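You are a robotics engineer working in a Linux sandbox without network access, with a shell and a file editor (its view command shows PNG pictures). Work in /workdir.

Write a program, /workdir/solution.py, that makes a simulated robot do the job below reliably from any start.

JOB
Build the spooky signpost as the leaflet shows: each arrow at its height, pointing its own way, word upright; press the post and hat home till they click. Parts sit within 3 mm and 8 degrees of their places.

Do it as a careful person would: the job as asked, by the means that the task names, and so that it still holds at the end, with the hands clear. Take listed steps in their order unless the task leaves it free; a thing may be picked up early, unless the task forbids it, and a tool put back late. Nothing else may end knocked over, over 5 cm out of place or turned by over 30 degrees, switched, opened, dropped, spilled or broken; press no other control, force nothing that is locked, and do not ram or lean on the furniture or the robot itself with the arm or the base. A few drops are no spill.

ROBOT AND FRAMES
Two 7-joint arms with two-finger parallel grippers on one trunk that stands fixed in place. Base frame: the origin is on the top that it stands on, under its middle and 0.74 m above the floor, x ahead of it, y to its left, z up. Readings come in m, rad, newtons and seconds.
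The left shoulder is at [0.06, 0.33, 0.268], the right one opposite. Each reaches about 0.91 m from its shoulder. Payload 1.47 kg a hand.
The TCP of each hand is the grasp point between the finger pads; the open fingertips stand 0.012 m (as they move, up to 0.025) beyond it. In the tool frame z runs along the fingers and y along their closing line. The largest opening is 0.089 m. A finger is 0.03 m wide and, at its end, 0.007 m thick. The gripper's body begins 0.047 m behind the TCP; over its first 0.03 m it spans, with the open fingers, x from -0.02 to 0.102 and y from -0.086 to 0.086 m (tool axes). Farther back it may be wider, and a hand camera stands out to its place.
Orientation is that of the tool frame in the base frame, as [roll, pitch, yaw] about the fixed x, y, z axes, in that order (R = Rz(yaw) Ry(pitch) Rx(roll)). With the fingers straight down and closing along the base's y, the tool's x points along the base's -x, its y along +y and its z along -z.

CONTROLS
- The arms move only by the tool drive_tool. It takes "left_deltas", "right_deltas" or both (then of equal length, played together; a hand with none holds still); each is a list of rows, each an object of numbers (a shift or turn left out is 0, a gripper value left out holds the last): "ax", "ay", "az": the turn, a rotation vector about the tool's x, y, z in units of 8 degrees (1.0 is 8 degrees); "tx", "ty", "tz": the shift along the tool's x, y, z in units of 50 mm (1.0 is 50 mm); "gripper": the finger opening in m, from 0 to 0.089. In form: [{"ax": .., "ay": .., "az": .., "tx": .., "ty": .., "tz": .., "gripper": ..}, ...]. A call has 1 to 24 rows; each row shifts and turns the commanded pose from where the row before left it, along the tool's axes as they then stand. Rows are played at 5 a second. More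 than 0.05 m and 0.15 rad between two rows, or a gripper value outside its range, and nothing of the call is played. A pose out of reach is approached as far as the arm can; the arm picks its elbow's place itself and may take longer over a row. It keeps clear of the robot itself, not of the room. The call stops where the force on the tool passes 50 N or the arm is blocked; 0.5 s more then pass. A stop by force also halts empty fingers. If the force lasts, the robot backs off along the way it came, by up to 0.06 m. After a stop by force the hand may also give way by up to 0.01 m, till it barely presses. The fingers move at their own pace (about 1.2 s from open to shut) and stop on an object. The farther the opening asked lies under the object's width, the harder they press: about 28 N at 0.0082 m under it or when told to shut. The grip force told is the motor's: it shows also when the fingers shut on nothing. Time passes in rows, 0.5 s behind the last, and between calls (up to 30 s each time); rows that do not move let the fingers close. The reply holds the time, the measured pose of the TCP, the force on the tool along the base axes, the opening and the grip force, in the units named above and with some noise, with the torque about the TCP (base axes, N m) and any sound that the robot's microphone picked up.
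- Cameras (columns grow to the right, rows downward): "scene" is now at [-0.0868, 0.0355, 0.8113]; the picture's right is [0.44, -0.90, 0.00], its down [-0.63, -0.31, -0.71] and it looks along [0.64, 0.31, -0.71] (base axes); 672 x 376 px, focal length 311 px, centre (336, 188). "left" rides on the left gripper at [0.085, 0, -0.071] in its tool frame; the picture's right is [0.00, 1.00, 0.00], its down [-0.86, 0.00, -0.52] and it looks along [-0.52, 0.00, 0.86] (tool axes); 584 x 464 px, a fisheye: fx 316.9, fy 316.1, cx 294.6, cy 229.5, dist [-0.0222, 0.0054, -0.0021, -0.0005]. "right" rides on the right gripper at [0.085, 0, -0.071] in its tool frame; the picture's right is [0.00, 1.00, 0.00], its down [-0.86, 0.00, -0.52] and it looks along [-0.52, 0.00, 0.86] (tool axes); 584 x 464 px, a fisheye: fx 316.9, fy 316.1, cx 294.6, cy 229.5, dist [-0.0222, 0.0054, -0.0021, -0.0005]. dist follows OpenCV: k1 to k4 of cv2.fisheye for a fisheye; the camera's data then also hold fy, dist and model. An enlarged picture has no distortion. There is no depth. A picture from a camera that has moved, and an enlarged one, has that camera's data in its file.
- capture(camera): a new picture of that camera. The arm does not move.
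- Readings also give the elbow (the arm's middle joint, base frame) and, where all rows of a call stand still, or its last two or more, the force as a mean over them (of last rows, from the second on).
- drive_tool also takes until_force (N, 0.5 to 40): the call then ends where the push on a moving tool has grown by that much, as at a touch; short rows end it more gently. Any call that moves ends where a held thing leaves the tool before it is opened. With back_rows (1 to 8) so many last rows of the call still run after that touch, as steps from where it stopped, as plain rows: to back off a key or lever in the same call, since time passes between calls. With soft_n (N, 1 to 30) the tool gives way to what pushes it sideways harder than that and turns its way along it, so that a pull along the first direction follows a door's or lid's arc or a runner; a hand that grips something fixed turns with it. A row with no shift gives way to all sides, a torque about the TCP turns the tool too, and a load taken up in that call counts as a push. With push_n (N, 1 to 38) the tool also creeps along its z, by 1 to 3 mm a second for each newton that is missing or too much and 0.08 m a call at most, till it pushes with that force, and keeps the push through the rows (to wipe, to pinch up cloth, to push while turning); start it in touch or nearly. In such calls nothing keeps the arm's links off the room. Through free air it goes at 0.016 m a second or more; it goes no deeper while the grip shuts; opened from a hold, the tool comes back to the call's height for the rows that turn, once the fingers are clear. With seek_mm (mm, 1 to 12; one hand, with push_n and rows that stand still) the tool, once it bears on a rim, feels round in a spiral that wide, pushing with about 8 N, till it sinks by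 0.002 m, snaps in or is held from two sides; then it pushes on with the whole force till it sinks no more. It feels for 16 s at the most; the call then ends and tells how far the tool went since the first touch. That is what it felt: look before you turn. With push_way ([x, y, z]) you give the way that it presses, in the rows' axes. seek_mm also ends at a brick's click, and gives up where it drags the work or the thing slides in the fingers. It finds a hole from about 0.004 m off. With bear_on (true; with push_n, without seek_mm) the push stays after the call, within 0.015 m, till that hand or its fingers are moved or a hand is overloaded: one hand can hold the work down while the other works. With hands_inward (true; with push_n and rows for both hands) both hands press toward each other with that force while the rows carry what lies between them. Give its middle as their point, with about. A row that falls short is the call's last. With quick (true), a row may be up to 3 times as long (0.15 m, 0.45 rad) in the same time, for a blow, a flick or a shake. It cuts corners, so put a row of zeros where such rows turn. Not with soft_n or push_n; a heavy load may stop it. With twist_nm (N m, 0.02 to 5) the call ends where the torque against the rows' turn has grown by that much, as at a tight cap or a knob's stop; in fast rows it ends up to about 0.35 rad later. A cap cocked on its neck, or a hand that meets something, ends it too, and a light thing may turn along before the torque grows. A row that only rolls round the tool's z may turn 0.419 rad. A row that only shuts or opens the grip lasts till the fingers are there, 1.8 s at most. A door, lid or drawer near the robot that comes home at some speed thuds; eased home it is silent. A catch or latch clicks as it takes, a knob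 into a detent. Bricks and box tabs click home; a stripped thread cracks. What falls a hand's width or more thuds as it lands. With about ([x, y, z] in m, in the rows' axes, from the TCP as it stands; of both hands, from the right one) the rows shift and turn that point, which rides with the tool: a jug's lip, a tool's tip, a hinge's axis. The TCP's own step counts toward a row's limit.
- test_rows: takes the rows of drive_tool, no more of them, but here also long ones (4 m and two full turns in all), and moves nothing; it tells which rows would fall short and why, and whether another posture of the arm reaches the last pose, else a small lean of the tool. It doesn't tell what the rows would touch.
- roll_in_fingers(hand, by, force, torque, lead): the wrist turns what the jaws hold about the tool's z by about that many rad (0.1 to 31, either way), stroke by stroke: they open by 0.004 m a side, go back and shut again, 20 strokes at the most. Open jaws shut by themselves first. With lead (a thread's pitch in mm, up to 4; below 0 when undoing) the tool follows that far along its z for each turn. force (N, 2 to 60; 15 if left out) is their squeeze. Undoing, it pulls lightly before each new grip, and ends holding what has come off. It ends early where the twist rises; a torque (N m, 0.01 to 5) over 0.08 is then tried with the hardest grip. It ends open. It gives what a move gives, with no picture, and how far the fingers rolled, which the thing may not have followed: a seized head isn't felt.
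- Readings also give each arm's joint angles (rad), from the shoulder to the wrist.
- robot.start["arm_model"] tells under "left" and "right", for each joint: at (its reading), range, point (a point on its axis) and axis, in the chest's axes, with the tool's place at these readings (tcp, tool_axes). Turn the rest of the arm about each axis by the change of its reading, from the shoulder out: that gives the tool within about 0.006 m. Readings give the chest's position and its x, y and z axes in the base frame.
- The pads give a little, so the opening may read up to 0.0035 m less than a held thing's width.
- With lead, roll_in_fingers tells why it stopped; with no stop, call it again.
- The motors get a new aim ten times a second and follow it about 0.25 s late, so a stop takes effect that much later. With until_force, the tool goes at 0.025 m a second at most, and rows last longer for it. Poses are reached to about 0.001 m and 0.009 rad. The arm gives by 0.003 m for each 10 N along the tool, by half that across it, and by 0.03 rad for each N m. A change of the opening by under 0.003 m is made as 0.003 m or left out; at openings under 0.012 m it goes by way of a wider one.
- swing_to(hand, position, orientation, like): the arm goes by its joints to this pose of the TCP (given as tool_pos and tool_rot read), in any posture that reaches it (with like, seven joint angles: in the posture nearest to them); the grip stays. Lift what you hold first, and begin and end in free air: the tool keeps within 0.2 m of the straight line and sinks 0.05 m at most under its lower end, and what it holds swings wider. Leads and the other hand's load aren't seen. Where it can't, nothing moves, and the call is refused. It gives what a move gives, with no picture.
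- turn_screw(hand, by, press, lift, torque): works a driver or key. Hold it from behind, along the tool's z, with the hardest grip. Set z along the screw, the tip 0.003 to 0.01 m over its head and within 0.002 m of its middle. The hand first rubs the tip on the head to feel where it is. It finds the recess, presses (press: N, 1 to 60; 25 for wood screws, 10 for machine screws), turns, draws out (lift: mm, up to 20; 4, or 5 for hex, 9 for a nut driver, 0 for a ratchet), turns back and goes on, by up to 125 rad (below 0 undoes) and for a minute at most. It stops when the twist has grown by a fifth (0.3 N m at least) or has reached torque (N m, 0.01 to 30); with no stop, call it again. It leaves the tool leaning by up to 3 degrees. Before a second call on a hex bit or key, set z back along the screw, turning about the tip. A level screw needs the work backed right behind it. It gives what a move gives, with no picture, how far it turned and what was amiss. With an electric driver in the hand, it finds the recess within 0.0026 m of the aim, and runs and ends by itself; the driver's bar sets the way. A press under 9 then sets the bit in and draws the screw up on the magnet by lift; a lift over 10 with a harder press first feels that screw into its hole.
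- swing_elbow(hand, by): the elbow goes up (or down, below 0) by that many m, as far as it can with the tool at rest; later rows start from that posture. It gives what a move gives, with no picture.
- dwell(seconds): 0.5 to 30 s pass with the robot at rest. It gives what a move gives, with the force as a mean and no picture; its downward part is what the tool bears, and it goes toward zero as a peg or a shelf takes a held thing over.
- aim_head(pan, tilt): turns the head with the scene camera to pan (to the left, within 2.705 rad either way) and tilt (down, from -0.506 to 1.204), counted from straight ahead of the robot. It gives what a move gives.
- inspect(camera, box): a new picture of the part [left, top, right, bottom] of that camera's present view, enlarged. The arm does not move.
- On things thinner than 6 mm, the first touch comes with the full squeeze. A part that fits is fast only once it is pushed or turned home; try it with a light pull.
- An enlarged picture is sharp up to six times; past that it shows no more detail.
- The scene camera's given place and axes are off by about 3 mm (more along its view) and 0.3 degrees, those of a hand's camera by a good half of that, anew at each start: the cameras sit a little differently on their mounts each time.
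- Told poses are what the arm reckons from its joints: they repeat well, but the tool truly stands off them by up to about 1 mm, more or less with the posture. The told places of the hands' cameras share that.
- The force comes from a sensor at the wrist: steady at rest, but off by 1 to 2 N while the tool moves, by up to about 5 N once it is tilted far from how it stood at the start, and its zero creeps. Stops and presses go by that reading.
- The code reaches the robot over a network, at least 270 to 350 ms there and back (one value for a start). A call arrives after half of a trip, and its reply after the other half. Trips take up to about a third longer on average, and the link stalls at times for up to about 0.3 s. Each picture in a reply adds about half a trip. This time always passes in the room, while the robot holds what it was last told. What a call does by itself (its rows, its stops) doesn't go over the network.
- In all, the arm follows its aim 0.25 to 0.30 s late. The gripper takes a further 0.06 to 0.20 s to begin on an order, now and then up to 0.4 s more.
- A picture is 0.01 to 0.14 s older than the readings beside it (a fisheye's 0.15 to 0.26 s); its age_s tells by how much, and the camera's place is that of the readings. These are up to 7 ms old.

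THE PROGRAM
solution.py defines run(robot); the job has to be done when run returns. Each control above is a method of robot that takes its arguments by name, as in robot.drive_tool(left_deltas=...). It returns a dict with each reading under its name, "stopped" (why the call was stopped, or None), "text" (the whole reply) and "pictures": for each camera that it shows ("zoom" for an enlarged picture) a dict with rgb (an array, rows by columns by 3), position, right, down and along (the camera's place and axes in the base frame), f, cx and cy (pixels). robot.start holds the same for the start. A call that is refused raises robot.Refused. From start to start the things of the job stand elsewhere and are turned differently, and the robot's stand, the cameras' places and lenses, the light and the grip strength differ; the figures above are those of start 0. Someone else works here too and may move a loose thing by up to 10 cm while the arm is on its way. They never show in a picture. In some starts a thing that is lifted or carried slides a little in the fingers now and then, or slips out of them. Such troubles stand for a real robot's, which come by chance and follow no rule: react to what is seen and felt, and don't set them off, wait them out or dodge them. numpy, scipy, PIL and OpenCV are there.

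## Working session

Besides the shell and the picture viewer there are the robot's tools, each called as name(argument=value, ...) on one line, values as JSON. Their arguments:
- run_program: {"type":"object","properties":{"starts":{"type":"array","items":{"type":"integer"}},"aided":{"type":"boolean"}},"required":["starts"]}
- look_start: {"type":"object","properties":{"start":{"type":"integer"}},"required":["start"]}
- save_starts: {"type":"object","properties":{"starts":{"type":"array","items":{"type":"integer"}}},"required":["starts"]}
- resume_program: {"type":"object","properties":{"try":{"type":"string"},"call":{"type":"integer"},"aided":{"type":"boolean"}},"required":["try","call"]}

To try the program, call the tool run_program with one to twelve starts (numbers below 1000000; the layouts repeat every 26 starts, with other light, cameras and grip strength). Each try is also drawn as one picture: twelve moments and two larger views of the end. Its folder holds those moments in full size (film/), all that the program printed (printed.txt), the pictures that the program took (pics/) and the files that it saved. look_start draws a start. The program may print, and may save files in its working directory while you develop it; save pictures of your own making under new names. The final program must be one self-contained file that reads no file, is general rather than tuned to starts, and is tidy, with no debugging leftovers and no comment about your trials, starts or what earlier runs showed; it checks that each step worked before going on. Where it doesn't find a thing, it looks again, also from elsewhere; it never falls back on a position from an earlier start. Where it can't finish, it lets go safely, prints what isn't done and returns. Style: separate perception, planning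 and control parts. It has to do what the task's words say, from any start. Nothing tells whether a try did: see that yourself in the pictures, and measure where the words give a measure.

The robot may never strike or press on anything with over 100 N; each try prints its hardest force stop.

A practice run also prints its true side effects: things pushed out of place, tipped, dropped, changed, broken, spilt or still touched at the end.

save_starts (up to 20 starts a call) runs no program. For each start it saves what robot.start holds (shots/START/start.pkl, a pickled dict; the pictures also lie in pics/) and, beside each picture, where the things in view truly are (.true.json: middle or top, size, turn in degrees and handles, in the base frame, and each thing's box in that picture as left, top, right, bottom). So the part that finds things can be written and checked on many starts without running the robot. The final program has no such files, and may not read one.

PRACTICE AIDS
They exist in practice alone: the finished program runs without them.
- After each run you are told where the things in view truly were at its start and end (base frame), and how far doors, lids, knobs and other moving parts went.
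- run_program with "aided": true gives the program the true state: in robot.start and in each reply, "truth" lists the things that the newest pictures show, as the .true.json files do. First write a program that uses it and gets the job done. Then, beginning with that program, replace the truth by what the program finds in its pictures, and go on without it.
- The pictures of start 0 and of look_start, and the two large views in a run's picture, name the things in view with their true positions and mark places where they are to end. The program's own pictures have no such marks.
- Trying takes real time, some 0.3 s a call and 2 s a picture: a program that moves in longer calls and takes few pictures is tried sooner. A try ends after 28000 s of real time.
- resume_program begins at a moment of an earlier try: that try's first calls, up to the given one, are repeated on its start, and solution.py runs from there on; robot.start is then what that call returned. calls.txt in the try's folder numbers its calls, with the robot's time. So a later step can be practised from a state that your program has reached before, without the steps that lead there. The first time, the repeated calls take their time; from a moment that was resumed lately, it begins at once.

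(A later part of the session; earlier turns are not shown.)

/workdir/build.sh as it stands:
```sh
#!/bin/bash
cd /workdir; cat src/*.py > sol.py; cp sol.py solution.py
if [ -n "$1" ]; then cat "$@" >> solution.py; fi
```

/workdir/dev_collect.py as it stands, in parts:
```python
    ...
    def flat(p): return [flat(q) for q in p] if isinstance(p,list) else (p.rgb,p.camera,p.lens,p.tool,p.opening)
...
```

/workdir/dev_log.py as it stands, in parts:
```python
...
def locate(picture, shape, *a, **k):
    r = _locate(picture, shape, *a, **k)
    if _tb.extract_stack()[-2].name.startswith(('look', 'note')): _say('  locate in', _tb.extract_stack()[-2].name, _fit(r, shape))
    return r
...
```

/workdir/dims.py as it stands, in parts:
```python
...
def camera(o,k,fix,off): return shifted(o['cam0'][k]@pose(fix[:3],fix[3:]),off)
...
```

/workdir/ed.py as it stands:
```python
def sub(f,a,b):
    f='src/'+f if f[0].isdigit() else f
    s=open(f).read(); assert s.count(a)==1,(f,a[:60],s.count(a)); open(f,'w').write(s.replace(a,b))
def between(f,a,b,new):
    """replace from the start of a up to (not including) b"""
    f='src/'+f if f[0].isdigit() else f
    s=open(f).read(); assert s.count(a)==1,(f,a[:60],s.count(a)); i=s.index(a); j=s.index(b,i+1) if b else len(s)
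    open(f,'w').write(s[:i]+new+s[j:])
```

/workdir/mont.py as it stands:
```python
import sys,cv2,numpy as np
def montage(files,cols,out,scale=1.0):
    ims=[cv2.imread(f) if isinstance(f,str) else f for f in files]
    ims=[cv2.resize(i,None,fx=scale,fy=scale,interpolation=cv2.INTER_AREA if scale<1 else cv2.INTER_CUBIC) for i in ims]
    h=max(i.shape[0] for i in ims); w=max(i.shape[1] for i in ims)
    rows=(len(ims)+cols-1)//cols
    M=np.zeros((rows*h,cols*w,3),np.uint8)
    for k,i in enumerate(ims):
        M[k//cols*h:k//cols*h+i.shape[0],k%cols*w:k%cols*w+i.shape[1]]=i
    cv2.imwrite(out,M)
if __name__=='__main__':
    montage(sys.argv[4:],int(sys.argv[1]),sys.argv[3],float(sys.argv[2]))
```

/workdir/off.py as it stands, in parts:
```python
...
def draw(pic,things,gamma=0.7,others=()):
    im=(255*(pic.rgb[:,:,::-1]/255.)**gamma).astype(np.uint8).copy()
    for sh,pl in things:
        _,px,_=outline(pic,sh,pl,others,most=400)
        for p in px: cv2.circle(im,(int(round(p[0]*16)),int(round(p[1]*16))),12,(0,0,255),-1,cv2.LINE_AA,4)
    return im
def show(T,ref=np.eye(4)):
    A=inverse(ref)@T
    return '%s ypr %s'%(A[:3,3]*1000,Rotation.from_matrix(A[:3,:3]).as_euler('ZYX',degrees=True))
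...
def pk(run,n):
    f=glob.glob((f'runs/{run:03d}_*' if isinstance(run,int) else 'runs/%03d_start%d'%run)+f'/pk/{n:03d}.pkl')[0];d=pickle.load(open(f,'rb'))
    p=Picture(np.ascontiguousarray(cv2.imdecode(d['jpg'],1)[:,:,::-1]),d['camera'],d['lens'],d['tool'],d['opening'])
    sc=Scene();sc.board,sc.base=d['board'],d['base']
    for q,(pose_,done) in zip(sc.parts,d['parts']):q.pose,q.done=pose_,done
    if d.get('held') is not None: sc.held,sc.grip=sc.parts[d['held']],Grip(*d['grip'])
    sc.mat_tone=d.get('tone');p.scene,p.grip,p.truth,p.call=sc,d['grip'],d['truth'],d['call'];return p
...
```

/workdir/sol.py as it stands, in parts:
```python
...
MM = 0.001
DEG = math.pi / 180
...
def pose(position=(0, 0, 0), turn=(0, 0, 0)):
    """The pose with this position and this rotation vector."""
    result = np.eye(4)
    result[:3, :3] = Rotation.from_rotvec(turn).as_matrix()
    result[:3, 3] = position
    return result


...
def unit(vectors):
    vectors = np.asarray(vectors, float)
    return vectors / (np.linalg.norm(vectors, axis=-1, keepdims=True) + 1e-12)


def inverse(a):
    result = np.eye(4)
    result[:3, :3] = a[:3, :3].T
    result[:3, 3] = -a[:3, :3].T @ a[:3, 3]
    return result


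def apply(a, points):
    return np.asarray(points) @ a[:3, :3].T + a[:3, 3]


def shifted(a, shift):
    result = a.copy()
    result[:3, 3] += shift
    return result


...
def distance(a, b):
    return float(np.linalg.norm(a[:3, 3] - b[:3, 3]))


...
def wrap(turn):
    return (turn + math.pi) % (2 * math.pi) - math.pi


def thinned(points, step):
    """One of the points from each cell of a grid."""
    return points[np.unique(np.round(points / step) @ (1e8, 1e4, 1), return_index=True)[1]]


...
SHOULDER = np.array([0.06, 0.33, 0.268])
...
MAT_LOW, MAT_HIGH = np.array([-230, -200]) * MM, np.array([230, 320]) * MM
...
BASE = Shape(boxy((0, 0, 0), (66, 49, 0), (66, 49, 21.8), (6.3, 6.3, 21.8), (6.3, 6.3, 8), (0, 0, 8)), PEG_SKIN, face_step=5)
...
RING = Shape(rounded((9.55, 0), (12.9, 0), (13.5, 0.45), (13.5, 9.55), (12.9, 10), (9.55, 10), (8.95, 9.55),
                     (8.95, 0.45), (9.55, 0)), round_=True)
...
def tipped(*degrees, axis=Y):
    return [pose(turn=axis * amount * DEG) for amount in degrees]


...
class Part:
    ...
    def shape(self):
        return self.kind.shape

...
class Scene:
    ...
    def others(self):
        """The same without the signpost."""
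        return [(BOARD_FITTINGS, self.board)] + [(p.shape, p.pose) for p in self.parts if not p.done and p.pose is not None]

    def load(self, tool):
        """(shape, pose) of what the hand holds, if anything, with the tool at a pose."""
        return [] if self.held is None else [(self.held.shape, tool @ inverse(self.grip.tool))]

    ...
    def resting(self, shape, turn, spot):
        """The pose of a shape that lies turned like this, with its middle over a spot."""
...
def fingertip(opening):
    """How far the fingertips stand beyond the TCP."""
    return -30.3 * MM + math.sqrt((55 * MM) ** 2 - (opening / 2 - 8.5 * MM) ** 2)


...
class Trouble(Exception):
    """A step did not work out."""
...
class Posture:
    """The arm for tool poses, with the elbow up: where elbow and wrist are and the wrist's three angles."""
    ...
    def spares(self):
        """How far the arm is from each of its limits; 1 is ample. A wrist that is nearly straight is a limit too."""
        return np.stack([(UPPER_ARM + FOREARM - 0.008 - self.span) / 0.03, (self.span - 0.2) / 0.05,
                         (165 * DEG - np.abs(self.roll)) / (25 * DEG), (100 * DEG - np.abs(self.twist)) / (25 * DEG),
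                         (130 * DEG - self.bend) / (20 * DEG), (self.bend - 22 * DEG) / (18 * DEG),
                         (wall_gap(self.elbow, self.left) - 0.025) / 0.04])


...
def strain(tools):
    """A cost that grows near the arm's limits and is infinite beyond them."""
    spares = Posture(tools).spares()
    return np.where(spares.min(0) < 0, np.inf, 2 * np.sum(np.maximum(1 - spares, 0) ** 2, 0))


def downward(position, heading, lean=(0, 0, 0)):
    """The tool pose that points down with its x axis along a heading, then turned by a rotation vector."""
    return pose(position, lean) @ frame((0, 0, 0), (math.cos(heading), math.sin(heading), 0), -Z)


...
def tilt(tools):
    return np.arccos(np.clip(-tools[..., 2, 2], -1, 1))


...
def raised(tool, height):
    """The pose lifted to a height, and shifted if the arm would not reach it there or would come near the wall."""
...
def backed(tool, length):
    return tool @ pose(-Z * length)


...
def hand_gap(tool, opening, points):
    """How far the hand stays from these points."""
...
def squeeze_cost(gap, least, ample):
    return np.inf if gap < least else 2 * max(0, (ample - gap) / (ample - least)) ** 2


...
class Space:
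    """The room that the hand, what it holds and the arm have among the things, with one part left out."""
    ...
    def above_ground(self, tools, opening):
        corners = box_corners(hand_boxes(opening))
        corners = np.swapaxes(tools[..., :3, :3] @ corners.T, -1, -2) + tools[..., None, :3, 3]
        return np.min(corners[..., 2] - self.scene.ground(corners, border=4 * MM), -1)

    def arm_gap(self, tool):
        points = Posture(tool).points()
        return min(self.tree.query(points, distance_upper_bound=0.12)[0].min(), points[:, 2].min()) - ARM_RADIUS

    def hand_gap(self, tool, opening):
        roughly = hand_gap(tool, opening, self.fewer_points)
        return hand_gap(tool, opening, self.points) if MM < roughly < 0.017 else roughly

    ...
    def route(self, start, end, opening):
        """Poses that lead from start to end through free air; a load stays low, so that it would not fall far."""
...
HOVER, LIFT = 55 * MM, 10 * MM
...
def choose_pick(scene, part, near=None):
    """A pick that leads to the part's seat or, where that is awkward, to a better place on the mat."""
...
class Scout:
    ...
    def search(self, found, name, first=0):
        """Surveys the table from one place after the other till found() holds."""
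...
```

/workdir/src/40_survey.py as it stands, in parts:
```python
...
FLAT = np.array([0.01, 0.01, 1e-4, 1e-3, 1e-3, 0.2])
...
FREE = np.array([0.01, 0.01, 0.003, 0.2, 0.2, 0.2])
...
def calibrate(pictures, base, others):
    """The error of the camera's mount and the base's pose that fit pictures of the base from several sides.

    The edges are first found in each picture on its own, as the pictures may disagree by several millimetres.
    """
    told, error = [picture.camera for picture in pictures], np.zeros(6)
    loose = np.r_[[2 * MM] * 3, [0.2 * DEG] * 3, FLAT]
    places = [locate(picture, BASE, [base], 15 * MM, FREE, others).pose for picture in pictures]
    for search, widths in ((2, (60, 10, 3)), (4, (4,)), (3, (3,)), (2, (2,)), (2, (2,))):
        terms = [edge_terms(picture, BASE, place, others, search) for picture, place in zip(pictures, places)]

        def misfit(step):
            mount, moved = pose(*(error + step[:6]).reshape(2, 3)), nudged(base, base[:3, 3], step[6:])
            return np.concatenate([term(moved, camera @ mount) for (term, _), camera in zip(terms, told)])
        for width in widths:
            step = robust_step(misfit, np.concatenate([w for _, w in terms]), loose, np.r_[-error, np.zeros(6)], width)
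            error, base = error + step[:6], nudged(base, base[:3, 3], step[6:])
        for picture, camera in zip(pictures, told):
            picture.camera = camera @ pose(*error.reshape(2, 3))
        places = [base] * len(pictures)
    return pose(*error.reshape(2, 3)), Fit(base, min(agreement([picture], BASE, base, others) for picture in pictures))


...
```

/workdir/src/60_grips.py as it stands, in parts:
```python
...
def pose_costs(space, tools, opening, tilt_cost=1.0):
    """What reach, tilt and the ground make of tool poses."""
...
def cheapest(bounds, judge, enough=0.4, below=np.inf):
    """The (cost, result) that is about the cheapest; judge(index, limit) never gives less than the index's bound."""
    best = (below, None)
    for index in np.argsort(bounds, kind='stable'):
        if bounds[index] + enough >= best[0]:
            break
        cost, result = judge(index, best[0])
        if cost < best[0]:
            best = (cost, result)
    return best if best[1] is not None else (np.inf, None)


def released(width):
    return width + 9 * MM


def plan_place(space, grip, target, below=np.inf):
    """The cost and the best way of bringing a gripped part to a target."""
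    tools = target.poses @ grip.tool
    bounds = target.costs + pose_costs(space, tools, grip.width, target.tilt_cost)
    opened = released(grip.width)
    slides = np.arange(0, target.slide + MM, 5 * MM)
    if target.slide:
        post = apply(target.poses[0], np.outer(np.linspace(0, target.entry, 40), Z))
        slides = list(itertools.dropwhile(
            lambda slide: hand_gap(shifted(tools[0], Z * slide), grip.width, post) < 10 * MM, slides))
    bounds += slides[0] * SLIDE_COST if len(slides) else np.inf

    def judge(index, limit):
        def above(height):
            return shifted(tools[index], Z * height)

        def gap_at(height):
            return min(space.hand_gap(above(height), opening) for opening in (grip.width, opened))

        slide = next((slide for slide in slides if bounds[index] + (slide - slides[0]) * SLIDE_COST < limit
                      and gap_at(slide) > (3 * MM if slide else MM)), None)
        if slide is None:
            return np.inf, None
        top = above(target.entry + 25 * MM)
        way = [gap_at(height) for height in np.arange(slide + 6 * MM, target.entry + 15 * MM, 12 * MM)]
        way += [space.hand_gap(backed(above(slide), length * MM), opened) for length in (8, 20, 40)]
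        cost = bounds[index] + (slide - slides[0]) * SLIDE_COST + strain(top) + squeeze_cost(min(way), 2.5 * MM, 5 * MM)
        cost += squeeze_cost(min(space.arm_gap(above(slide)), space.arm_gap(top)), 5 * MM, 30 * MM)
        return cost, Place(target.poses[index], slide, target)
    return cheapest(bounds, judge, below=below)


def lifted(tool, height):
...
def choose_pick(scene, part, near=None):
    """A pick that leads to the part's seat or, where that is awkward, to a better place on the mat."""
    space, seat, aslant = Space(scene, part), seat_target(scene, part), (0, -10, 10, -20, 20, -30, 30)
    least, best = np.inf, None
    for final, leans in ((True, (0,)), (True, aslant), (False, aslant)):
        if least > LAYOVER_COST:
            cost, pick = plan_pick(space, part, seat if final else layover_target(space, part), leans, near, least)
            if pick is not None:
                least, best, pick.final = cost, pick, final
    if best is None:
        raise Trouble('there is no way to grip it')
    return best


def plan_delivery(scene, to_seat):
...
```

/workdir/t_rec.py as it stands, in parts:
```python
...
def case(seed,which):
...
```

View /workdir/v/b.png

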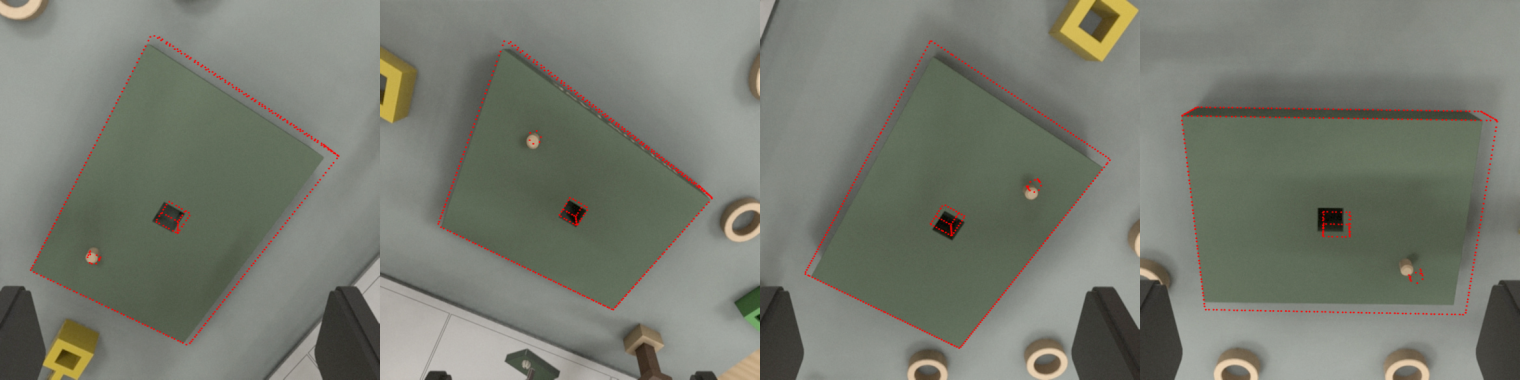

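```bash
cd /workdir && python - <<'E'
from ed import *
sub('40_survey.py',"""    loose = np.r_[[2 * MM] * 3, [0.2 * DEG] * 3, FLAT]
    places = [locate(picture, BASE, [base], 15 * MM, FREE, others).pose for picture in pictures]
""","""    loose, depths = np.r_[2.5 * MM, 2.5 * MM, 5 * MM, [0.2 * DEG] * 3, FLAT], np.arange(-18, 19, 2) * MM
    places = [locate(picture, BASE, [shifted(base @ turn, picture.camera[:3, 2] * depth) for depth in depths
                                     for turn in tipped(-1.5, 0, 1.5, axis=Z)], 18 * MM, FREE, others).pose
              for picture in pictures]
""")
E
./build.sh dev_log.py; cat > t_cal.py <<'E'
from off import *
import re,sys,time
rng=np.random.default_rng(int(sys.argv[1]))
for d in sorted(glob.glob('runs/02[4-7]_start*'))[int(sys.argv[1])%2::2]:
    r,s=int(d[5:8]),int(d.split('start')[1]);L=open(d+'/log.txt').read().split('\n')
    i=[k for k,l in enumerate(L) if ' calibrate ' in l]
    if not i: continue
    ns=[int(re.search(r'#(\d+)',l).group(1)) for l in L[:i[0]] if 'picture #' in l][-4:]
    P=[pk((r,s),n) for n in ns];sc=P[0].scene;t0=time.time()
    e,f=calibrate(P,sc.base,sc.others());t=[t for t in P[0].truth if t['name']=='signpost base'][0];o=''
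    true=[p.camera for p in P]
    for k in range(2):
        w=pose(rng.normal(0,(3,3,7))*MM,rng.normal(0,.25,3)*DEG)
        for p,c in zip(P,true):p.camera=c@w
        e2,f2=calibrate(P,shifted(sc.base,rng.normal(0,.003,3)*(1,1,0)),sc.others());o+=' | %s %.2f d%.1f'%((w[:3,3]*1000).round(),f2.score,distance(f.pose,f2.pose)*1000)
    print(s,(e[:3,3]*1000).round(1),'%.2f'%f.score,((apply(f.pose,BASE.middle)-t['centre'])*1000).round(1),o,'%.0fs'%((time.time()-t0)/3),flush=True)
E
export OMP_NUM_THREADS=1; (timeout 550 python t_cal.py 0 > /tmp/a 2>&1 & timeout 550 python t_cal.py 1 > /tmp/b 2>&1; wait); cat /tmp/a /tmp/b
```

```text
86 [ 0.4  0.3 -0.2] 0.82 [-0.1  0.1 -0.6]  | [ 0. -0.  4.] 0.82 d0.0 | [-4. -2.  0.] 0.85 d0.1 4s
88 [-0.8 -1.3 -0.7] 0.89 [-0.9  0.3 -0.6]  | [ 1.  3. -1.] 0.84 d0.0 | [-3. -1.  2.] 0.89 d0.0 4s
90 [1.7 0.2 1.9] 0.81 [-0.5  0.7 -0.5]  | [-2. -0.  5.] 0.80 d0.1 | [-1.  4. 14.] 0.79 d0.0 4s
92 [ 0.1  1.2 -0.2] 0.75 [ 0.5  0.1 -0.6]  | [-4.  1.  3.] 0.77 d0.0 | [-1.  1. -2.] 0.78 d0.1 4s
94 [-0.5 -1.6  0.1] 0.75 [-0.6 -0.8 -0.6]  | [ 3. -2. 13.] 0.81 d0.1 | [-2. -1. -8.] 0.79 d0.0 4s
96 [-0.9  1.1  2. ] 0.82 [ 0.2  0.5 -0.6]  | [-1.  5. -3.] 0.81 d0.0 | [-4.  2.  7.] 0.81 d0.0 4s
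102 [ 0.9  0.1 -2.4] 0.71 [-0.  -0.8 -0.6]  | [-7.  1. -4.] 0.76 d0.0 | [2. 3. 8.] 0.74 d0.1 4s
98 [ 2.8 -0.4  1.1] 0.70 [ 1.2 -0.9 -0.6]  | [-4.  1. -4.] 0.75 d0.1 | [3. 4. 8.] 0.69 d0.0 4s
100 [ 2.   0.1 -3.1] 0.78 [-0.4  0.2 -0.6]  | [  1.  -1. -13.] 0.79 d0.0 | [ -2.  -0. -10.] 0.78 d0.0 4s
105 [ 1.9  1.1 -0.7] 0.68 [-0.3  1.  -0.5]  | [-2. -1. 13.] 0.66 d0.0 | [0. 3. 3.] 0.65 d0.0 4s
107 [-0.4 -1.4 -9.6] 0.75 [-0.9 -0.  -0.5]  | [-1. -3.  4.] 0.75 d0.0 | [-1. -6. -9.] 0.74 d0.0 4s
87 [ 1.  -0.8  3.8] 0.65 [ 0.7  0.6 -0.6]  | [1. 2. 2.] 0.64 d0.0 | [1. 0. 4.] 0.68 d0.0 4s
89 [1.  1.1 1.5] 0.87 [-1.8  1.1 -0.6]  | [-2. -1.  0.] 0.87 d0.0 | [-1.  1.  2.] 0.86 d0.1 4s
91 [0.8 0.5 1. ] 0.68 [-0.9  1.1 -0.6]  | [-2. -5.  1.] 0.68 d0.1 | [ 0.  0. -4.] 0.66 d0.0 4s
93 [-0.9 -1.1  3. ] 0.71 [ 0.2  1.1 -0.8]  | [ 3. -3.  6.] 0.73 d0.1 | [-3.  1. -3.] 0.71 d0.1 4s
95 [-1.3 -1.5 -2. ] 0.71 [-0.6  0.8 -0.6]  | [-2.  2.  2.] 0.68 d0.1 | [ 1. -5. -8.] 0.70 d0.0 4s
97 [ 2.1  1.  -1.6] 0.75 [ 1.2 -0.7 -0.7]  | [ 3.  1. -1.] 0.74 d0.1 | [ 1. -2.  6.] 0.74 d0.0 4s
101 [0.2 0.6 2.1] 0.80 [-0.6 -0.  -0.6]  | [ 5. -0. -5.] 0.83 d0.0 | [ 1. -3.  5.] 0.82 d0.1 4s
103 [ 1.9  0.  -2.6] 0.79 [-0.5 -1.5 -0.6]  | [-4.  2. -6.] 0.79 d0.0 | [-3. -1. -7.] 0.80 d0.0 4s
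99 [-0.9  1.4 -1.3] 0.81 [-0.5  0.8 -0.4]  | [ 2. -1. -2.] 0.81 d0.0 | [-3. -1. 11.] 0.83 d0.0 4s
104 [-0.5  0.  -2. ] 0.76 [-0.7  1.4 -0.4]  | [-2.  1.  5.] 0.71 d0.0 | [ 0. -0.  1.] 0.76 d0.1 4s
106 [-1.  -0.7  0.9] 0.76 [-1.   0.2 -0.6]  | [ 1.  0. -7.] 0.82 d0.0 | [ 1. -1.  9.] 0.74 d0.1 4s
108 [ 2.4 -1.   0.1] 0.84 [ 1.  -1.1 -0.7]  | [ 2. -3. 13.] 0.84 d0.1 | [ 6. -3. -2.] 0.84 d0.0 4s
```

```bash
cd /workdir && for s in 100 104 105; do echo "--- $s"; n=$(grep -n "route raised" runs/027_start$s/log.txt | head -1 | cut -d: -f1); sed -n "$((n-9)),$((n+8))p" runs/027_start$s/log.txt | cut -c1-170; done
```

```text
--- 100
1583.5 c902 note_board [-0.3  1.6 -6. ] ypr[0. 0. 0.] (0.0s)
1583.5 c902   locate in note_signpost group 0.67 shift[-0.5 -0.2 -0. ] turn -0.24
1583.5 c902 find yellow 0.76[692.1 475.5  15.4] (1.0s)
1583.5 c902 find black 0.86[743.2 283.3  31.6] (0.6s)
1583.5 c902 route n 9 load 0 top 314 rises at -1 from end (0.1s)
1593.8 c905 picture #219 (0.0s)
1593.8 c905 locate_loose 0.96 [712.7 502.1   5.6] ypr[-125.1   -0.2   -0.8] ERR[-0.6  0.3 -0.2] tilt 0.8/180.0 (0.7s)
1593.8 c905 word_lead -0.34 (0.0s)
1593.8 c905 choose_pick w5 open 20 tilt 32 cost 2.4 inpart [ 51.9   0.  -12.2] ypr[180.  30.   0.] (5.9s)
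1593.8 c905 route raised Trouble('there is no clear way')
1593.8 c905 grasp raised Trouble('there is no clear way')
1603.4 c906 route n 1 load 0 top 114 rises at -1 from end (0.1s)
1605.0 c908 picture #220 (0.0s)
1605.0 c908 locate_loose 0.95 [713.1 502.   25.6] ypr[-125.    -0.3  179.2] ERR[-0.5  0.2 -0.2] tilt 179.1/180.0 (0.2s)
1605.0 c908 word_lead 0.34 (0.0s)
1605.0 c908 choose_pick w5 open 20 tilt 31 cost 2.4 inpart [ 51.9   0.  -12.2] ypr[180.  30.   0.] (6.0s)
1605.0 c908 route raised Trouble('there is no clear way')
1605.0 c908 grasp raised Trouble('there is no clear way')
--- 104
 887.4 c504 find purple 0.81[697.7 488.4  16. ] (0.3s)
 887.4 c504 find orange 0.85[507.8 243.9  16. ] (2.6s)
 887.4 c504 find yellow 0.93[682.7 589.3  16. ] (0.3s)
 887.4 c504 find black 0.84[708.8 322.6  32. ] (0.1s)
 887.4 c504 route n 8 load 0 top 311 rises at -1 from end (0.0s)
 899.5 c506 picture #113 (0.0s)
 899.5 c506 locate_loose 0.92 [598.8 335.3  19.3] ypr[-146.7    7.7   90. ] ERR[ 0.2  1.2 -0.3] tilt 90.0/90.0 (2.4s)
 899.5 c506 word_lead -0.22 (0.0s)
 899.5 c506 choose_pick w20 open 36 tilt 2 cost 1.6 inpart [ -2.8 -16.1  10. ] ypr[170.   0.  90.] (2.2s)
 899.5 c506 route raised Trouble('there is no clear way')
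 899.5 c506 grasp raised Trouble('there is no clear way')
 906.5 c507 route n 1 load 0 top 118 rises at -1 from end (0.0s)
 908.0 c509 picture #114 (0.0s)
 908.0 c509 locate_loose 0.92 [587.5 352.3  19.3] ypr[-146.6    7.7  -90. ] ERR[-0.1  1.5 -0.2] tilt 90.0/90.0 (2.3s)
 908.0 c509 word_lead 0.22 (0.0s)
 908.0 c509 choose_pick w20 open 36 tilt 2 cost 1.6 inpart [ -2.8 -16.1  10. ] ypr[170.   0.  90.] (2.1s)
 908.0 c509 route raised Trouble('there is no clear way')
 908.0 c509 grasp raised Trouble('there is no clear way')
--- 105
1318.5 c747 note_board [-0.7  0.3 -6. ] ypr[-0.1 -0.   0. ] (0.0s)
1318.5 c747   locate in note_signpost group 0.73 shift[ 0. -0.  0.] turn -0.21
1318.5 c747 find tan 0.64[480.2 237.   19.5] (0.9s)
1318.5 c747 find yellow 0.77[605.3 472.4  16. ] (0.3s)
1318.5 c747 find black 0.89[480.5 138.   32. ] (0.1s)
1318.5 c747 route n 11 load 0 top 313 rises at -1 from end (0.1s)
1327.8 c749 picture #152 (0.0s)
1327.8 c749 locate_loose 0.90 [483.5 233.9  19.5] ypr[ -48.5   89.8 -179.7] ERR[0.2 0.7 0.5] tilt 90.2/90.0 (1.2s)
1327.8 c749 choose_pick w27 open 49 tilt 20 cost 0.6 inpart [-23.   0.   7.] ypr[180.  70. 180.] (79.3s)
1327.8 c749 route raised Trouble('there is no clear way')
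1327.8 c749 grasp raised Trouble('there is no clear way')
1359.4 c750 route n 1 load 0 top 73 rises at -1 from end (0.0s)
1360.9 c752 picture #153 (0.0s)
1360.9 c752 locate_loose 0.90 [483.2 233.7  19.4] ypr[ -48.5   89.9 -179.6] ERR[-0.1  0.4  0.4] tilt 90.1/90.0 (1.2s)
1360.9 c752 choose_pick w27 open 49 tilt 20 cost 0.7 inpart [-24.3   0.    3.2] ypr[180.  70. 180.] (80.5s)
1360.9 c752 route raised Trouble('there is no clear way')
1360.9 c752 grasp raised Trouble('there is no clear way')
1392.5 c753 route n 1 load 0 top 73 rises at -1 from end (0.0s)
```

```bash
cd /workdir && cat > t_way.py <<'E'
from off import *
import sys,time,pickle,os
for run,n,k in (((27,100),220,8),((27,104),114,2),((27,105),153,7)):
    p=pk(run,n);sc=p.scene;part=sc.parts[k]
    f='/tmp/pick%d.pkl'%run[1]
    if not os.path.exists(f): pickle.dump(choose_pick(sc,part),open(f,'wb'))
    pick=pickle.load(open(f,'rb'));sp=Space(sc);end=backed(pick.tool,HOVER);o=p.opening
    for name,t in (('start',p.tool),('end',end)):
        P=Posture(t);print(run,name,show(t,sc.board),'hand %.0f arm %.0f ground %.0f'%(hand_gap(t,o,sp.fewer_points)*1000,sp.arm_gap(t)*1000,sp.above_ground(t,o)*1000),P.spares(),'roll %.0f'%(P.roll/DEG))
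    try: print(len(sp.route(p.tool,end,o)))
    except Trouble as e: print(e)
    for h in np.arange(0.02,0.3,0.03):
        t=raised(end,end[2,3]+h);print('   up %.0f'%(h*1000),'hand %.0f arm %.0f'%(hand_gap(t,o,sp.fewer_points)*1000,sp.arm_gap(t)*1000),'%.2f'%Posture(t).spares().min(),end='')
    print()
E
python t_way.py
```

```text
(27, 100) start [151.29 -63.12 115.16] ypr [ -91.71    4.71 -179.94] hand 25 arm 264 ground 97 [1.03 8.2  4.45 3.83 2.96 2.71 6.29] roll -54
(27, 100) end [103.42 -60.52  84.68] ypr [   7.75  -29.75 -169.1 ] hand 0 arm 205 ground 54 [4.01 6.41 3.16 2.28 4.11 1.43 6.58] roll 86
there is no clear way
   up 20 hand 0 arm 225 1.53   up 50 hand 6 arm 255 1.68   up 80 hand 17 arm 285 1.84   up 110 hand 25 arm 315 2.02   up 140 hand 25 arm 345 2.20   up 170 hand 25 arm 375 2.40   up 200 hand 25 arm 405 2.61   up 230 hand 25 arm 435 2.31   up 260 hand 25 arm 465 1.87   up 290 hand 25 arm 465 1.41
(27, 104) start [-62.89 -99.5  117.99] ypr [-110.27    5.17  179.82] hand 25 arm 267 ground 99 [5.77 5.36 4.47 3.79 3.84 1.74 5.72] roll -53
(27, 104) end [-26.82 -90.24  90.62] ypr [-16.98   2.28 179.96] hand 0 arm 240 ground 51 [5.57 5.47 5.39 3.94 4.05 1.5  5.65] roll 30
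there is no clear way
   up 20 hand 0 arm 260 1.66   up 50 hand 0 arm 290 1.89   up 80 hand 14 arm 320 2.13   up 110 hand 25 arm 350 2.38   up 140 hand 25 arm 380 2.64   up 170 hand 25 arm 410 2.79   up 200 hand 25 arm 440 2.55   up 230 hand 25 arm 470 2.31   up 260 hand 25 arm 489 2.04   up 290 hand 25 arm 486 1.64
(27, 105) start [-83.78 -57.81  74.52] ypr [-133.61    4.87 -179.81] hand 25 arm 224 ground 56 [9.33 3.22 3.76 3.69 4.61 0.87 5.22] roll -71
(27, 105) end [-84.84 -45.34  93.95] ypr [-98.   -19.45 175.93] hand 0 arm 59 ground 47 [10.84  2.32  3.4   2.56  4.98  0.46  4.01] roll -80
there is no clear way
   up 20 hand 13 arm 252 0.64   up 50 hand 18 arm 282 0.91   up 80 hand 25 arm 312 1.18   up 110 hand 25 arm 342 1.46   up 140 hand 25 arm 372 1.74   up 170 hand 25 arm 402 2.01   up 200 hand 25 arm 432 2.12   up 230 hand 25 arm 462 2.07   up 260 hand 25 arm 492 2.06   up 290 hand 25 arm 512 2.10
```

```bash
cd /workdir && python - <<'E'
from ed import *
sub('60_grips.py',"""    if best is None:
        raise Trouble('there is no way to grip it')
    return best

""","""    return best


def plan_push(scene, part):
    \"\"\"A tool pose with the shut fingers beside a part, and the shift that pushes it to where there is more room.\"\"\"
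    space, own = Space(scene, part), thinned(apply(part.pose, part.shape.cloud), 2.5 * MM)
    middle = apply(part.pose, part.shape.middle)
    around = cKDTree(space.fewer_points[space.fewer_points[:, 2] > own[:, 2].min() + 4 * MM, :2])
    pushes, shares = [], np.linspace(0, 1, 7)[1:]
    for turn, length in itertools.product(tipped(*range(0, 360, 20), axis=Z), (25 * MM, 40 * MM, 60 * MM)):
        shift = turn[:3, 0] * length
        if min(space.tree.query(own + shift * share + Z * 4 * MM)[0].min() for share in shares) > 3 * MM:
            spot = apply(inverse(scene.board), middle + shift)[:2]
            astray = np.maximum(MAT_LOW + 0.05 - spot, spot - MAT_HIGH + 0.05).clip(0).sum()
            pushes.append((shift, (0.08 - min(around.query((own + shift)[:, :2])[0].min(), 0.08) + 2 * astray) / (10 * MM)))
    tools = np.array([downward(middle, heading * DEG) @ pitch @ pose(-Z * fingertip(0))
                      for heading in range(0, 360, 20) for pitch in tipped(0, 20, -20, 40, -40, 55, -55)])
    bounds = np.add.outer([cost for _, cost in pushes], strain(tools) + (tilt(tools) / (30 * DEG)) ** 2)

    def judge(index, _):
        shift, tool = pushes[index // len(tools)][0], tools[index % len(tools)]
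        for back in np.arange(15 * MM, 0.13, 3 * MM):
            start = shifted(tool, -unit(shift) * back)
            lowest = min(space.above_ground(shifted(start, shift * share), 0) for share in (0, *shares))
            start = shifted(start, Z * (2.5 * MM - lowest))
            if min(hand_gap(backed(start, length * MM), 0, own) for length in (0, 12, 30)) > 3 * MM:
                break
        way = [shifted(start, shift * share) for share in (0, *shares)]
        if hand_gap(way[len(way) // 2], 0, own[own[:, 2] < own[:, 2].max() - 3 * MM]) > 0:
            return np.inf, None
        way += [backed(end, length) for end in (way[0], way[-1]) for length in (12 * MM, 30 * MM, HOVER)]
        cost = squeeze_cost(min(space.hand_gap(step, 0) for step in way), 2.5 * MM, 12 * MM)
        return bounds.flat[index] + cost + squeeze_cost(min(map(space.arm_gap, way)), 5 * MM, 30 * MM), (start, shift)
    push = cheapest(bounds.ravel(), judge)[1]
    if push is None:
        raise Trouble('there is no way to grip it or to push it')
    return push

""")
sub('60_grips.py','''"""A pick that leads to the part's seat or, where that is awkward, to a better place on the mat."""''','''"""A pick that leads to the part's seat or, where that is awkward, to a better place on the mat; else None."""''')
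E
cat > t_push.py <<'E'
import t_rec
from t_rec import *
def rep(sc,p,o):
    t=time.time()
    try:
        s,d=plan_push(sc,p);o+=' start %s tilt %.0f shift %s'%(show(s,sc.board),tilt(s)/DEG,(sc.board[:3,:3].T@d*1000).round())
        p.pose=sc.resting(p.shape,p.pose,apply(p.pose,p.shape.middle)+d);o+=' %.0fs'%(time.time()-t)
        k=choose_pick(sc,p);o+=' -> %s'%('NONE' if k is None else 'w%.0f %s'%(k.grip.width*1000,k.final))
    except Trouble as e: o+=' %s %.0fs'%(e,time.time()-t)
    print(o,flush=True)
if sys.argv[1]=='a':
    n=int(sys.argv[2]);P=pk((27,106),n);rep(P.scene,P.scene.parts[5],'106')
    rep(*case(212,[9]))
else:
    rep(*case(121,[0,0,1,1,3,9,9]));rep(*case(27,[2,4,6,8]))
E
./build.sh dev_log.py; grep "picture #" runs/027_start106/log.txt | tail -1; n=$(grep "picture #" runs/027_start106/log.txt | tail -1 | sed 's/.*#\([0-9]*\).*/\1/'); export OMP_NUM_THREADS=1; (timeout 550 python t_push.py a $n > /tmp/a 2>&1 & timeout 550 python t_push.py b > /tmp/b 2>&1; wait); cat /tmp/a /tmp/b
```

```text
1082.1 c499 picture #117 (0.0s)
106 there is no way to grip it or to push it 90s
212 hat rest1 at [-28. -23.] there is no way to grip it or to push it 67s
121 first ring rest1 at [-7. 25.] there is no way to grip it or to push it 133s
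27 yellow arrow rest0F at [-12. -10.] there is no way to grip it or to push it 138s
```

```bash
cd /workdir && cat > t_p2.py <<'E'
from off import *
import sol,collections
P=pk((27,106),117);sc=P.scene;part=sc.parts[5];print(show(part.pose,sc.base))
def ch(bounds,judge,**k):
    cl={n:c.cell_contents for n,c in zip(judge.__code__.co_freevars,judge.__closure__)}
    print([((sc.board[:3,:3].T@s*1000).round()[:2].tolist(),round(c,1)) for s,c in cl['pushes']])
    hg=sol.Space.hand_gap;G=[]
    def h(s,t,o): r=hg(s,t,o);G.append(r);return r
    sol.Space.hand_gap=h;R=[]
    for i in np.flatnonzero(np.isfinite(bounds))[::3]:
        G.clear();judge(i,9)
        if G: R.append((round(min(G)*1000,1),i//126,i%126//7*20,(0,20,-20,40,-40,55,-55)[i%7],(np.array(G)*1000).round().astype(int).tolist()))
    print(len(R),np.isfinite(bounds).sum()//3)
    for r in sorted(R)[-8:]:print(r)
    return 0,None
sol.cheapest=ch
try: plan_push(sc,part)
except Trouble: pass
cv2.imwrite('v/b.png',draw(P,[(RING,part.pose)]))
E
python t_p2.py
```

```text
[-23.17  -4.71  22.09] ypr [-50.07   0.17   0.24]
[([-0.0, 25.0], np.float64(8.0)), ([-0.0, 40.0], np.float64(6.8)), ([-0.0, 60.0], np.float64(4.9)), ([-9.0, 23.0], np.float64(7.7)), ([-14.0, 38.0], np.float64(6.3)), ([-21.0, 56.0], np.float64(4.5)), ([-16.0, 19.0], np.float64(8.0)), ([-26.0, 31.0], np.float64(7.0)), ([-39.0, 46.0], np.float64(5.5)), ([-22.0, 12.0], np.float64(8.0)), ([-35.0, 20.0], np.float64(8.0)), ([-52.0, 30.0], np.float64(7.1)), ([-25.0, 4.0], np.float64(8.0)), ([-39.0, 7.0], np.float64(8.0)), ([-59.0, 10.0], np.float64(8.0)), ([-25.0, -4.0], np.float64(8.0)), ([-39.0, -7.0], np.float64(8.0)), ([-59.0, -11.0], np.float64(7.9)), ([-22.0, -13.0], np.float64(7.8)), ([-35.0, -20.0], np.float64(7.1)), ([-52.0, -30.0], np.float64(6.1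)), ([-16.0, -19.0], np.float64(7.2)), ([-26.0, -31.0], np.float64(6.0)), ([-38.0, -46.0], np.float64(4.5)), ([-9.0, -24.0], np.float64(6.8)), ([-14.0, -38.0], np.float64(5.9)), ([-20.0, -56.0], np.float64(5.2)), ([0.0, -25.0], np.float64(7.3)), ([0.0, -40.0], np.float64(7.3)), ([0.0, -60.0], np.float64(7.3)), ([21.0, -56.0], np.float64(8.0))]
726 909
(0.0, np.int64(30), np.int64(260), 40, [0, 0, 0, 0, 0, 0, 0, 0, 3, 10, 0, 0, 1])
(0.0, np.int64(30), np.int64(280), -20, [0, 0, 0, 0, 0, 0, 0, 0, 0, 0, 0, 0, 10])
(0.0, np.int64(30), np.int64(280), 55, [0, 0, 0, 0, 0, 0, 0, 0, 0, 0, 0, 0, 0])
(0.0, np.int64(30), np.int64(300), -40, [0, 0, 0, 0, 0, 0, 0, 0, 0, 0, 1, 2, 13])
(0.0, np.int64(30), np.int64(300), 20, [0, 0, 0, 0, 0, 0, 0, 1, 12, 20, 0, 0, 0])
(0.0, np.int64(30), np.int64(320), 0, [0, 0, 0, 0, 0, 0, 0, 0, 0, 0, 0, 0, 0])
(0.0, np.int64(30), np.int64(320), 40, [3, 1, 0, 0, 0, 0, 0, 8, 13, 16, 0, 0, 0])
(0.0, np.int64(30), np.int64(340), -40, [0, 0, 0, 0, 0, 0, 0, 0, 0, 0, 0, 0, 0])
```

View /workdir/v/b.png

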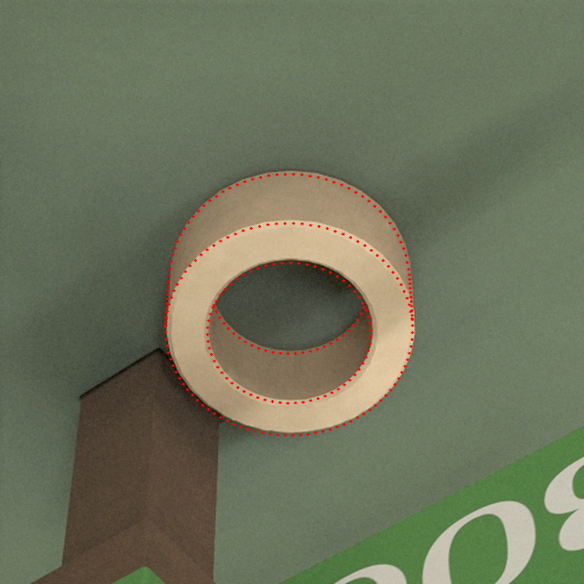

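```bash
cd /workdir && python - <<'E'
from ed import *
between('60_grips.py',"def plan_push(","def plan_delivery",'''def plan_drag(scene, part):
    """A tool pose with the shut fingertips just above a part, and the shift that drags it to where there is more room."""
    space, own = Space(scene, part), thinned(apply(part.pose, part.shape.cloud), 2.5 * MM)
    top = own[own[:, 2] > own[:, 2].max() - 2.5 * MM]
    around = cKDTree(space.fewer_points[space.fewer_points[:, 2] > own[:, 2].min() + 4 * MM, :2])
    drags, shares = [], np.linspace(0, 1, 7)
    for turn, length in itertools.product(tipped(*range(0, 360, 20), axis=Z), (25 * MM, 45 * MM, 70 * MM, 0.1)):
        shift = turn[:3, 0] * length
        if min(space.tree.query(own + shift * share + Z * 4 * MM)[0].min() for share in shares[1:]) > 3 * MM:
            spot = apply(inverse(scene.board), own.mean(0) + shift)[:2]
            astray = np.maximum(MAT_LOW + 0.05 - spot, spot - MAT_HIGH + 0.05).clip(0).sum()
            cramped = max(0, 0.06 - around.query((own + shift)[:, :2])[0].min())
            touched = top[np.argmax(top @ unit(shift) - np.linalg.norm(top - top.mean(0), axis=1) / 2)]
            drags.append((touched + Z * 6 * MM, shift, (cramped + 2 * astray + length / 5) / (10 * MM)))
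    tips = np.array([(0, 0, 0.1), (13.5, 0, 0), (-13.5, 0, 0), (16, 0, -2.5), (-16, 0, -2.5)]) * MM + Z * fingertip(0)
    tools = [downward((0, 0, 0), heading * DEG) @ pitch for heading in range(0, 360, 15)
             for pitch in tipped(0, 20, -20, 40, -40, 55, -55, 70)]
    tools = np.array([shifted(tool, -min(apply(tool, tips), key=lambda tip: tip[2])) for tool in tools])
    bounds = np.array([cost + pose_costs(space, pose(touched) @ tools, 0, 0.5) for touched, _, cost in drags])

    def judge(index, _):
        touched, shift, _ = drags[index // len(tools)]
        start = pose(touched) @ tools[index % len(tools)]
        ways = [[backed(end, length) for length in (0, 12 * MM, 30 * MM, HOVER)] for end in (start, shifted(start, shift))]
        way = [*(shifted(start, shift * share - Z * 8 * MM) for share in shares), *ways[0], *ways[1]]
        if any(space.hand_gap(step, 0) < 2.5 * MM for step in way) or any(hand_gap(step, 0, own) < 3 * MM for step in ways[0]):
            return np.inf, None
        cost = squeeze_cost(min(space.hand_gap(step, 0) for step in way), 2.5 * MM, 12 * MM) + strain(np.array(way)).max()
        return bounds.flat[index] + cost + squeeze_cost(min(map(space.arm_gap, way)), 5 * MM, 30 * MM), (start, shift)
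    drag = cheapest(bounds.ravel(), judge)[1]
    if drag is None:
        raise Trouble('there is no way to grip it or to drag it')
    return drag


''')
E
sed -i 's/plan_push/plan_drag/' t_push.py; ./build.sh dev_log.py; export OMP_NUM_THREADS=1; (timeout 550 python t_push.py a 117 > /tmp/a 2>&1 & timeout 550 python t_push.py b > /tmp/b 2>&1; wait); cat /tmp/a /tmp/b
```

```text
106 there is no way to grip it or to drag it 15s
212 hat rest1 at [-28. -23.] there is no way to grip it or to drag it 5s
121 first ring rest1 at [-7. 25.] start [-4.41 32.91 86.51] ypr [ 16.  40. 180.] tilt 40 shift [-5. 45.  0.] 6s -> w27 True
27 yellow arrow rest0F at [-12. -10.] start [  1.65 -46.34  75.  ] ypr [ 46. -70. 180.] tilt 70 shift [ 11. -22.   0.] 14s -> NONE
```

```bash
cd /workdir && cat > t_p2.py <<'E'
from off import *
import sol,collections
P=pk((27,106),117);sc=P.scene;part=sc.parts[5];sp=Space(sc,part)
own=apply(part.pose,part.shape.cloud);c=apply(part.pose,Z*.016)
b=math.atan2(sc.board[1,0],sc.board[0,0])
for pitch in (40,55,65,70,75,-40,-55):
  o=''
  for h in range(0,360,15):
    t=downward((0,0,0),b+h*DEG)@pose(turn=Y*pitch*DEG)
    out=unit(-t[:3,2]*(1,1,0))
    tips = np.array([(0, 0, 0.1), (13.5, 0, 0), (-13.5, 0, 0), (16, 0, -2.5), (-16, 0, -2.5)]) * MM + Z * fingertip(0)
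    t=shifted(t,c+out*.012-min(apply(t,tips),key=lambda p:p[2])-Z*.008)
    g=sp.hand_gap(t,0)
    if g>0: o+=' | from %.0f: gap %.0f gr %.0f lim %d %.1f'%(wrap(math.atan2(out[1],out[0])-b)/DEG,g*1000,sp.above_ground(t,0)*1000,Posture(t).spares().argmin(),Posture(t).spares().min())
  print(pitch,o)
print(show(inverse(sc.board)@pose(SHOULDER)))
E
python t_p2.py
```

```text
40 
55 
65  | from -135: gap 4 gr 8 lim 2 0.7 | from -120: gap 4 gr 8 lim 2 0.8
70  | from -150: gap 3 gr 8 lim 2 0.5 | from -135: gap 5 gr 8 lim 2 0.7 | from -120: gap 6 gr 8 lim 2 0.7 | from -105: gap 2 gr 8 lim 0 0.8
75  | from -135: gap 5 gr 8 lim 2 0.6 | from -120: gap 6 gr 8 lim 2 0.7 | from -105: gap 6 gr 8 lim 0 0.4 | from -90: gap 4 gr 8 lim 0 -1.1 | from -75: gap 1 gr 8 lim 0 -2.4 | from -60: gap 0 gr 8 lim 0 -3.2
-40 
-55 
[-385.33  332.15  268.  ] ypr [-49.9   0.    0. ]
```

```bash
cd /workdir && python - <<'E'
from ed import *
sub('60_grips.py',"touched + Z * 6 * MM","touched + Z * 3.5 * MM")
sub('60_grips.py',"shift * share - Z * 8 * MM","shift * share - Z * 5 * MM")
sub('60_grips.py',"55, -55, 70)]","55, -55, 65, 74)]")
sub('60_grips.py',"if any(space.hand_gap(step, 0) < 2.5 * MM for step in way) or any(hand_gap(step, 0, own) < 3 * MM for step in ways[0]):","if any(space.hand_gap(step, 0) < 2 * MM for step in way) or any(hand_gap(step, 0, own) < 2 * MM for step in ways[0]):")
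sub('60_grips.py',"for step in way), 2.5 * MM, 12 * MM) + strain","for step in way), 2 * MM, 12 * MM) + strain")
E
./build.sh dev_log.py; export OMP_NUM_THREADS=1; (timeout 550 python t_push.py a 117 > /tmp/a 2>&1 & timeout 550 python t_push.py b > /tmp/b 2>&1; wait); cat /tmp/a /tmp/b
```

```text
106 start [-39.7  -28.94  62.39] ypr [  40.1  -74.  -180. ] tilt 74 shift [-34. -94.   0.] 13s -> w27 True
212 hat rest1 at [-28. -23.] there is no way to grip it or to drag it 5s
121 first ring rest1 at [-7. 25.] start [-4.41 32.91 84.01] ypr [ 16.  40. 180.] tilt 40 shift [-5. 45.  0.] 6s -> w27 True
27 yellow arrow rest0F at [-12. -10.] start [  4.01 -49.96  71.42] ypr [ 61. -74. 180.] tilt 74 shift [ 11. -22.   0.] 13s -> NONE
```

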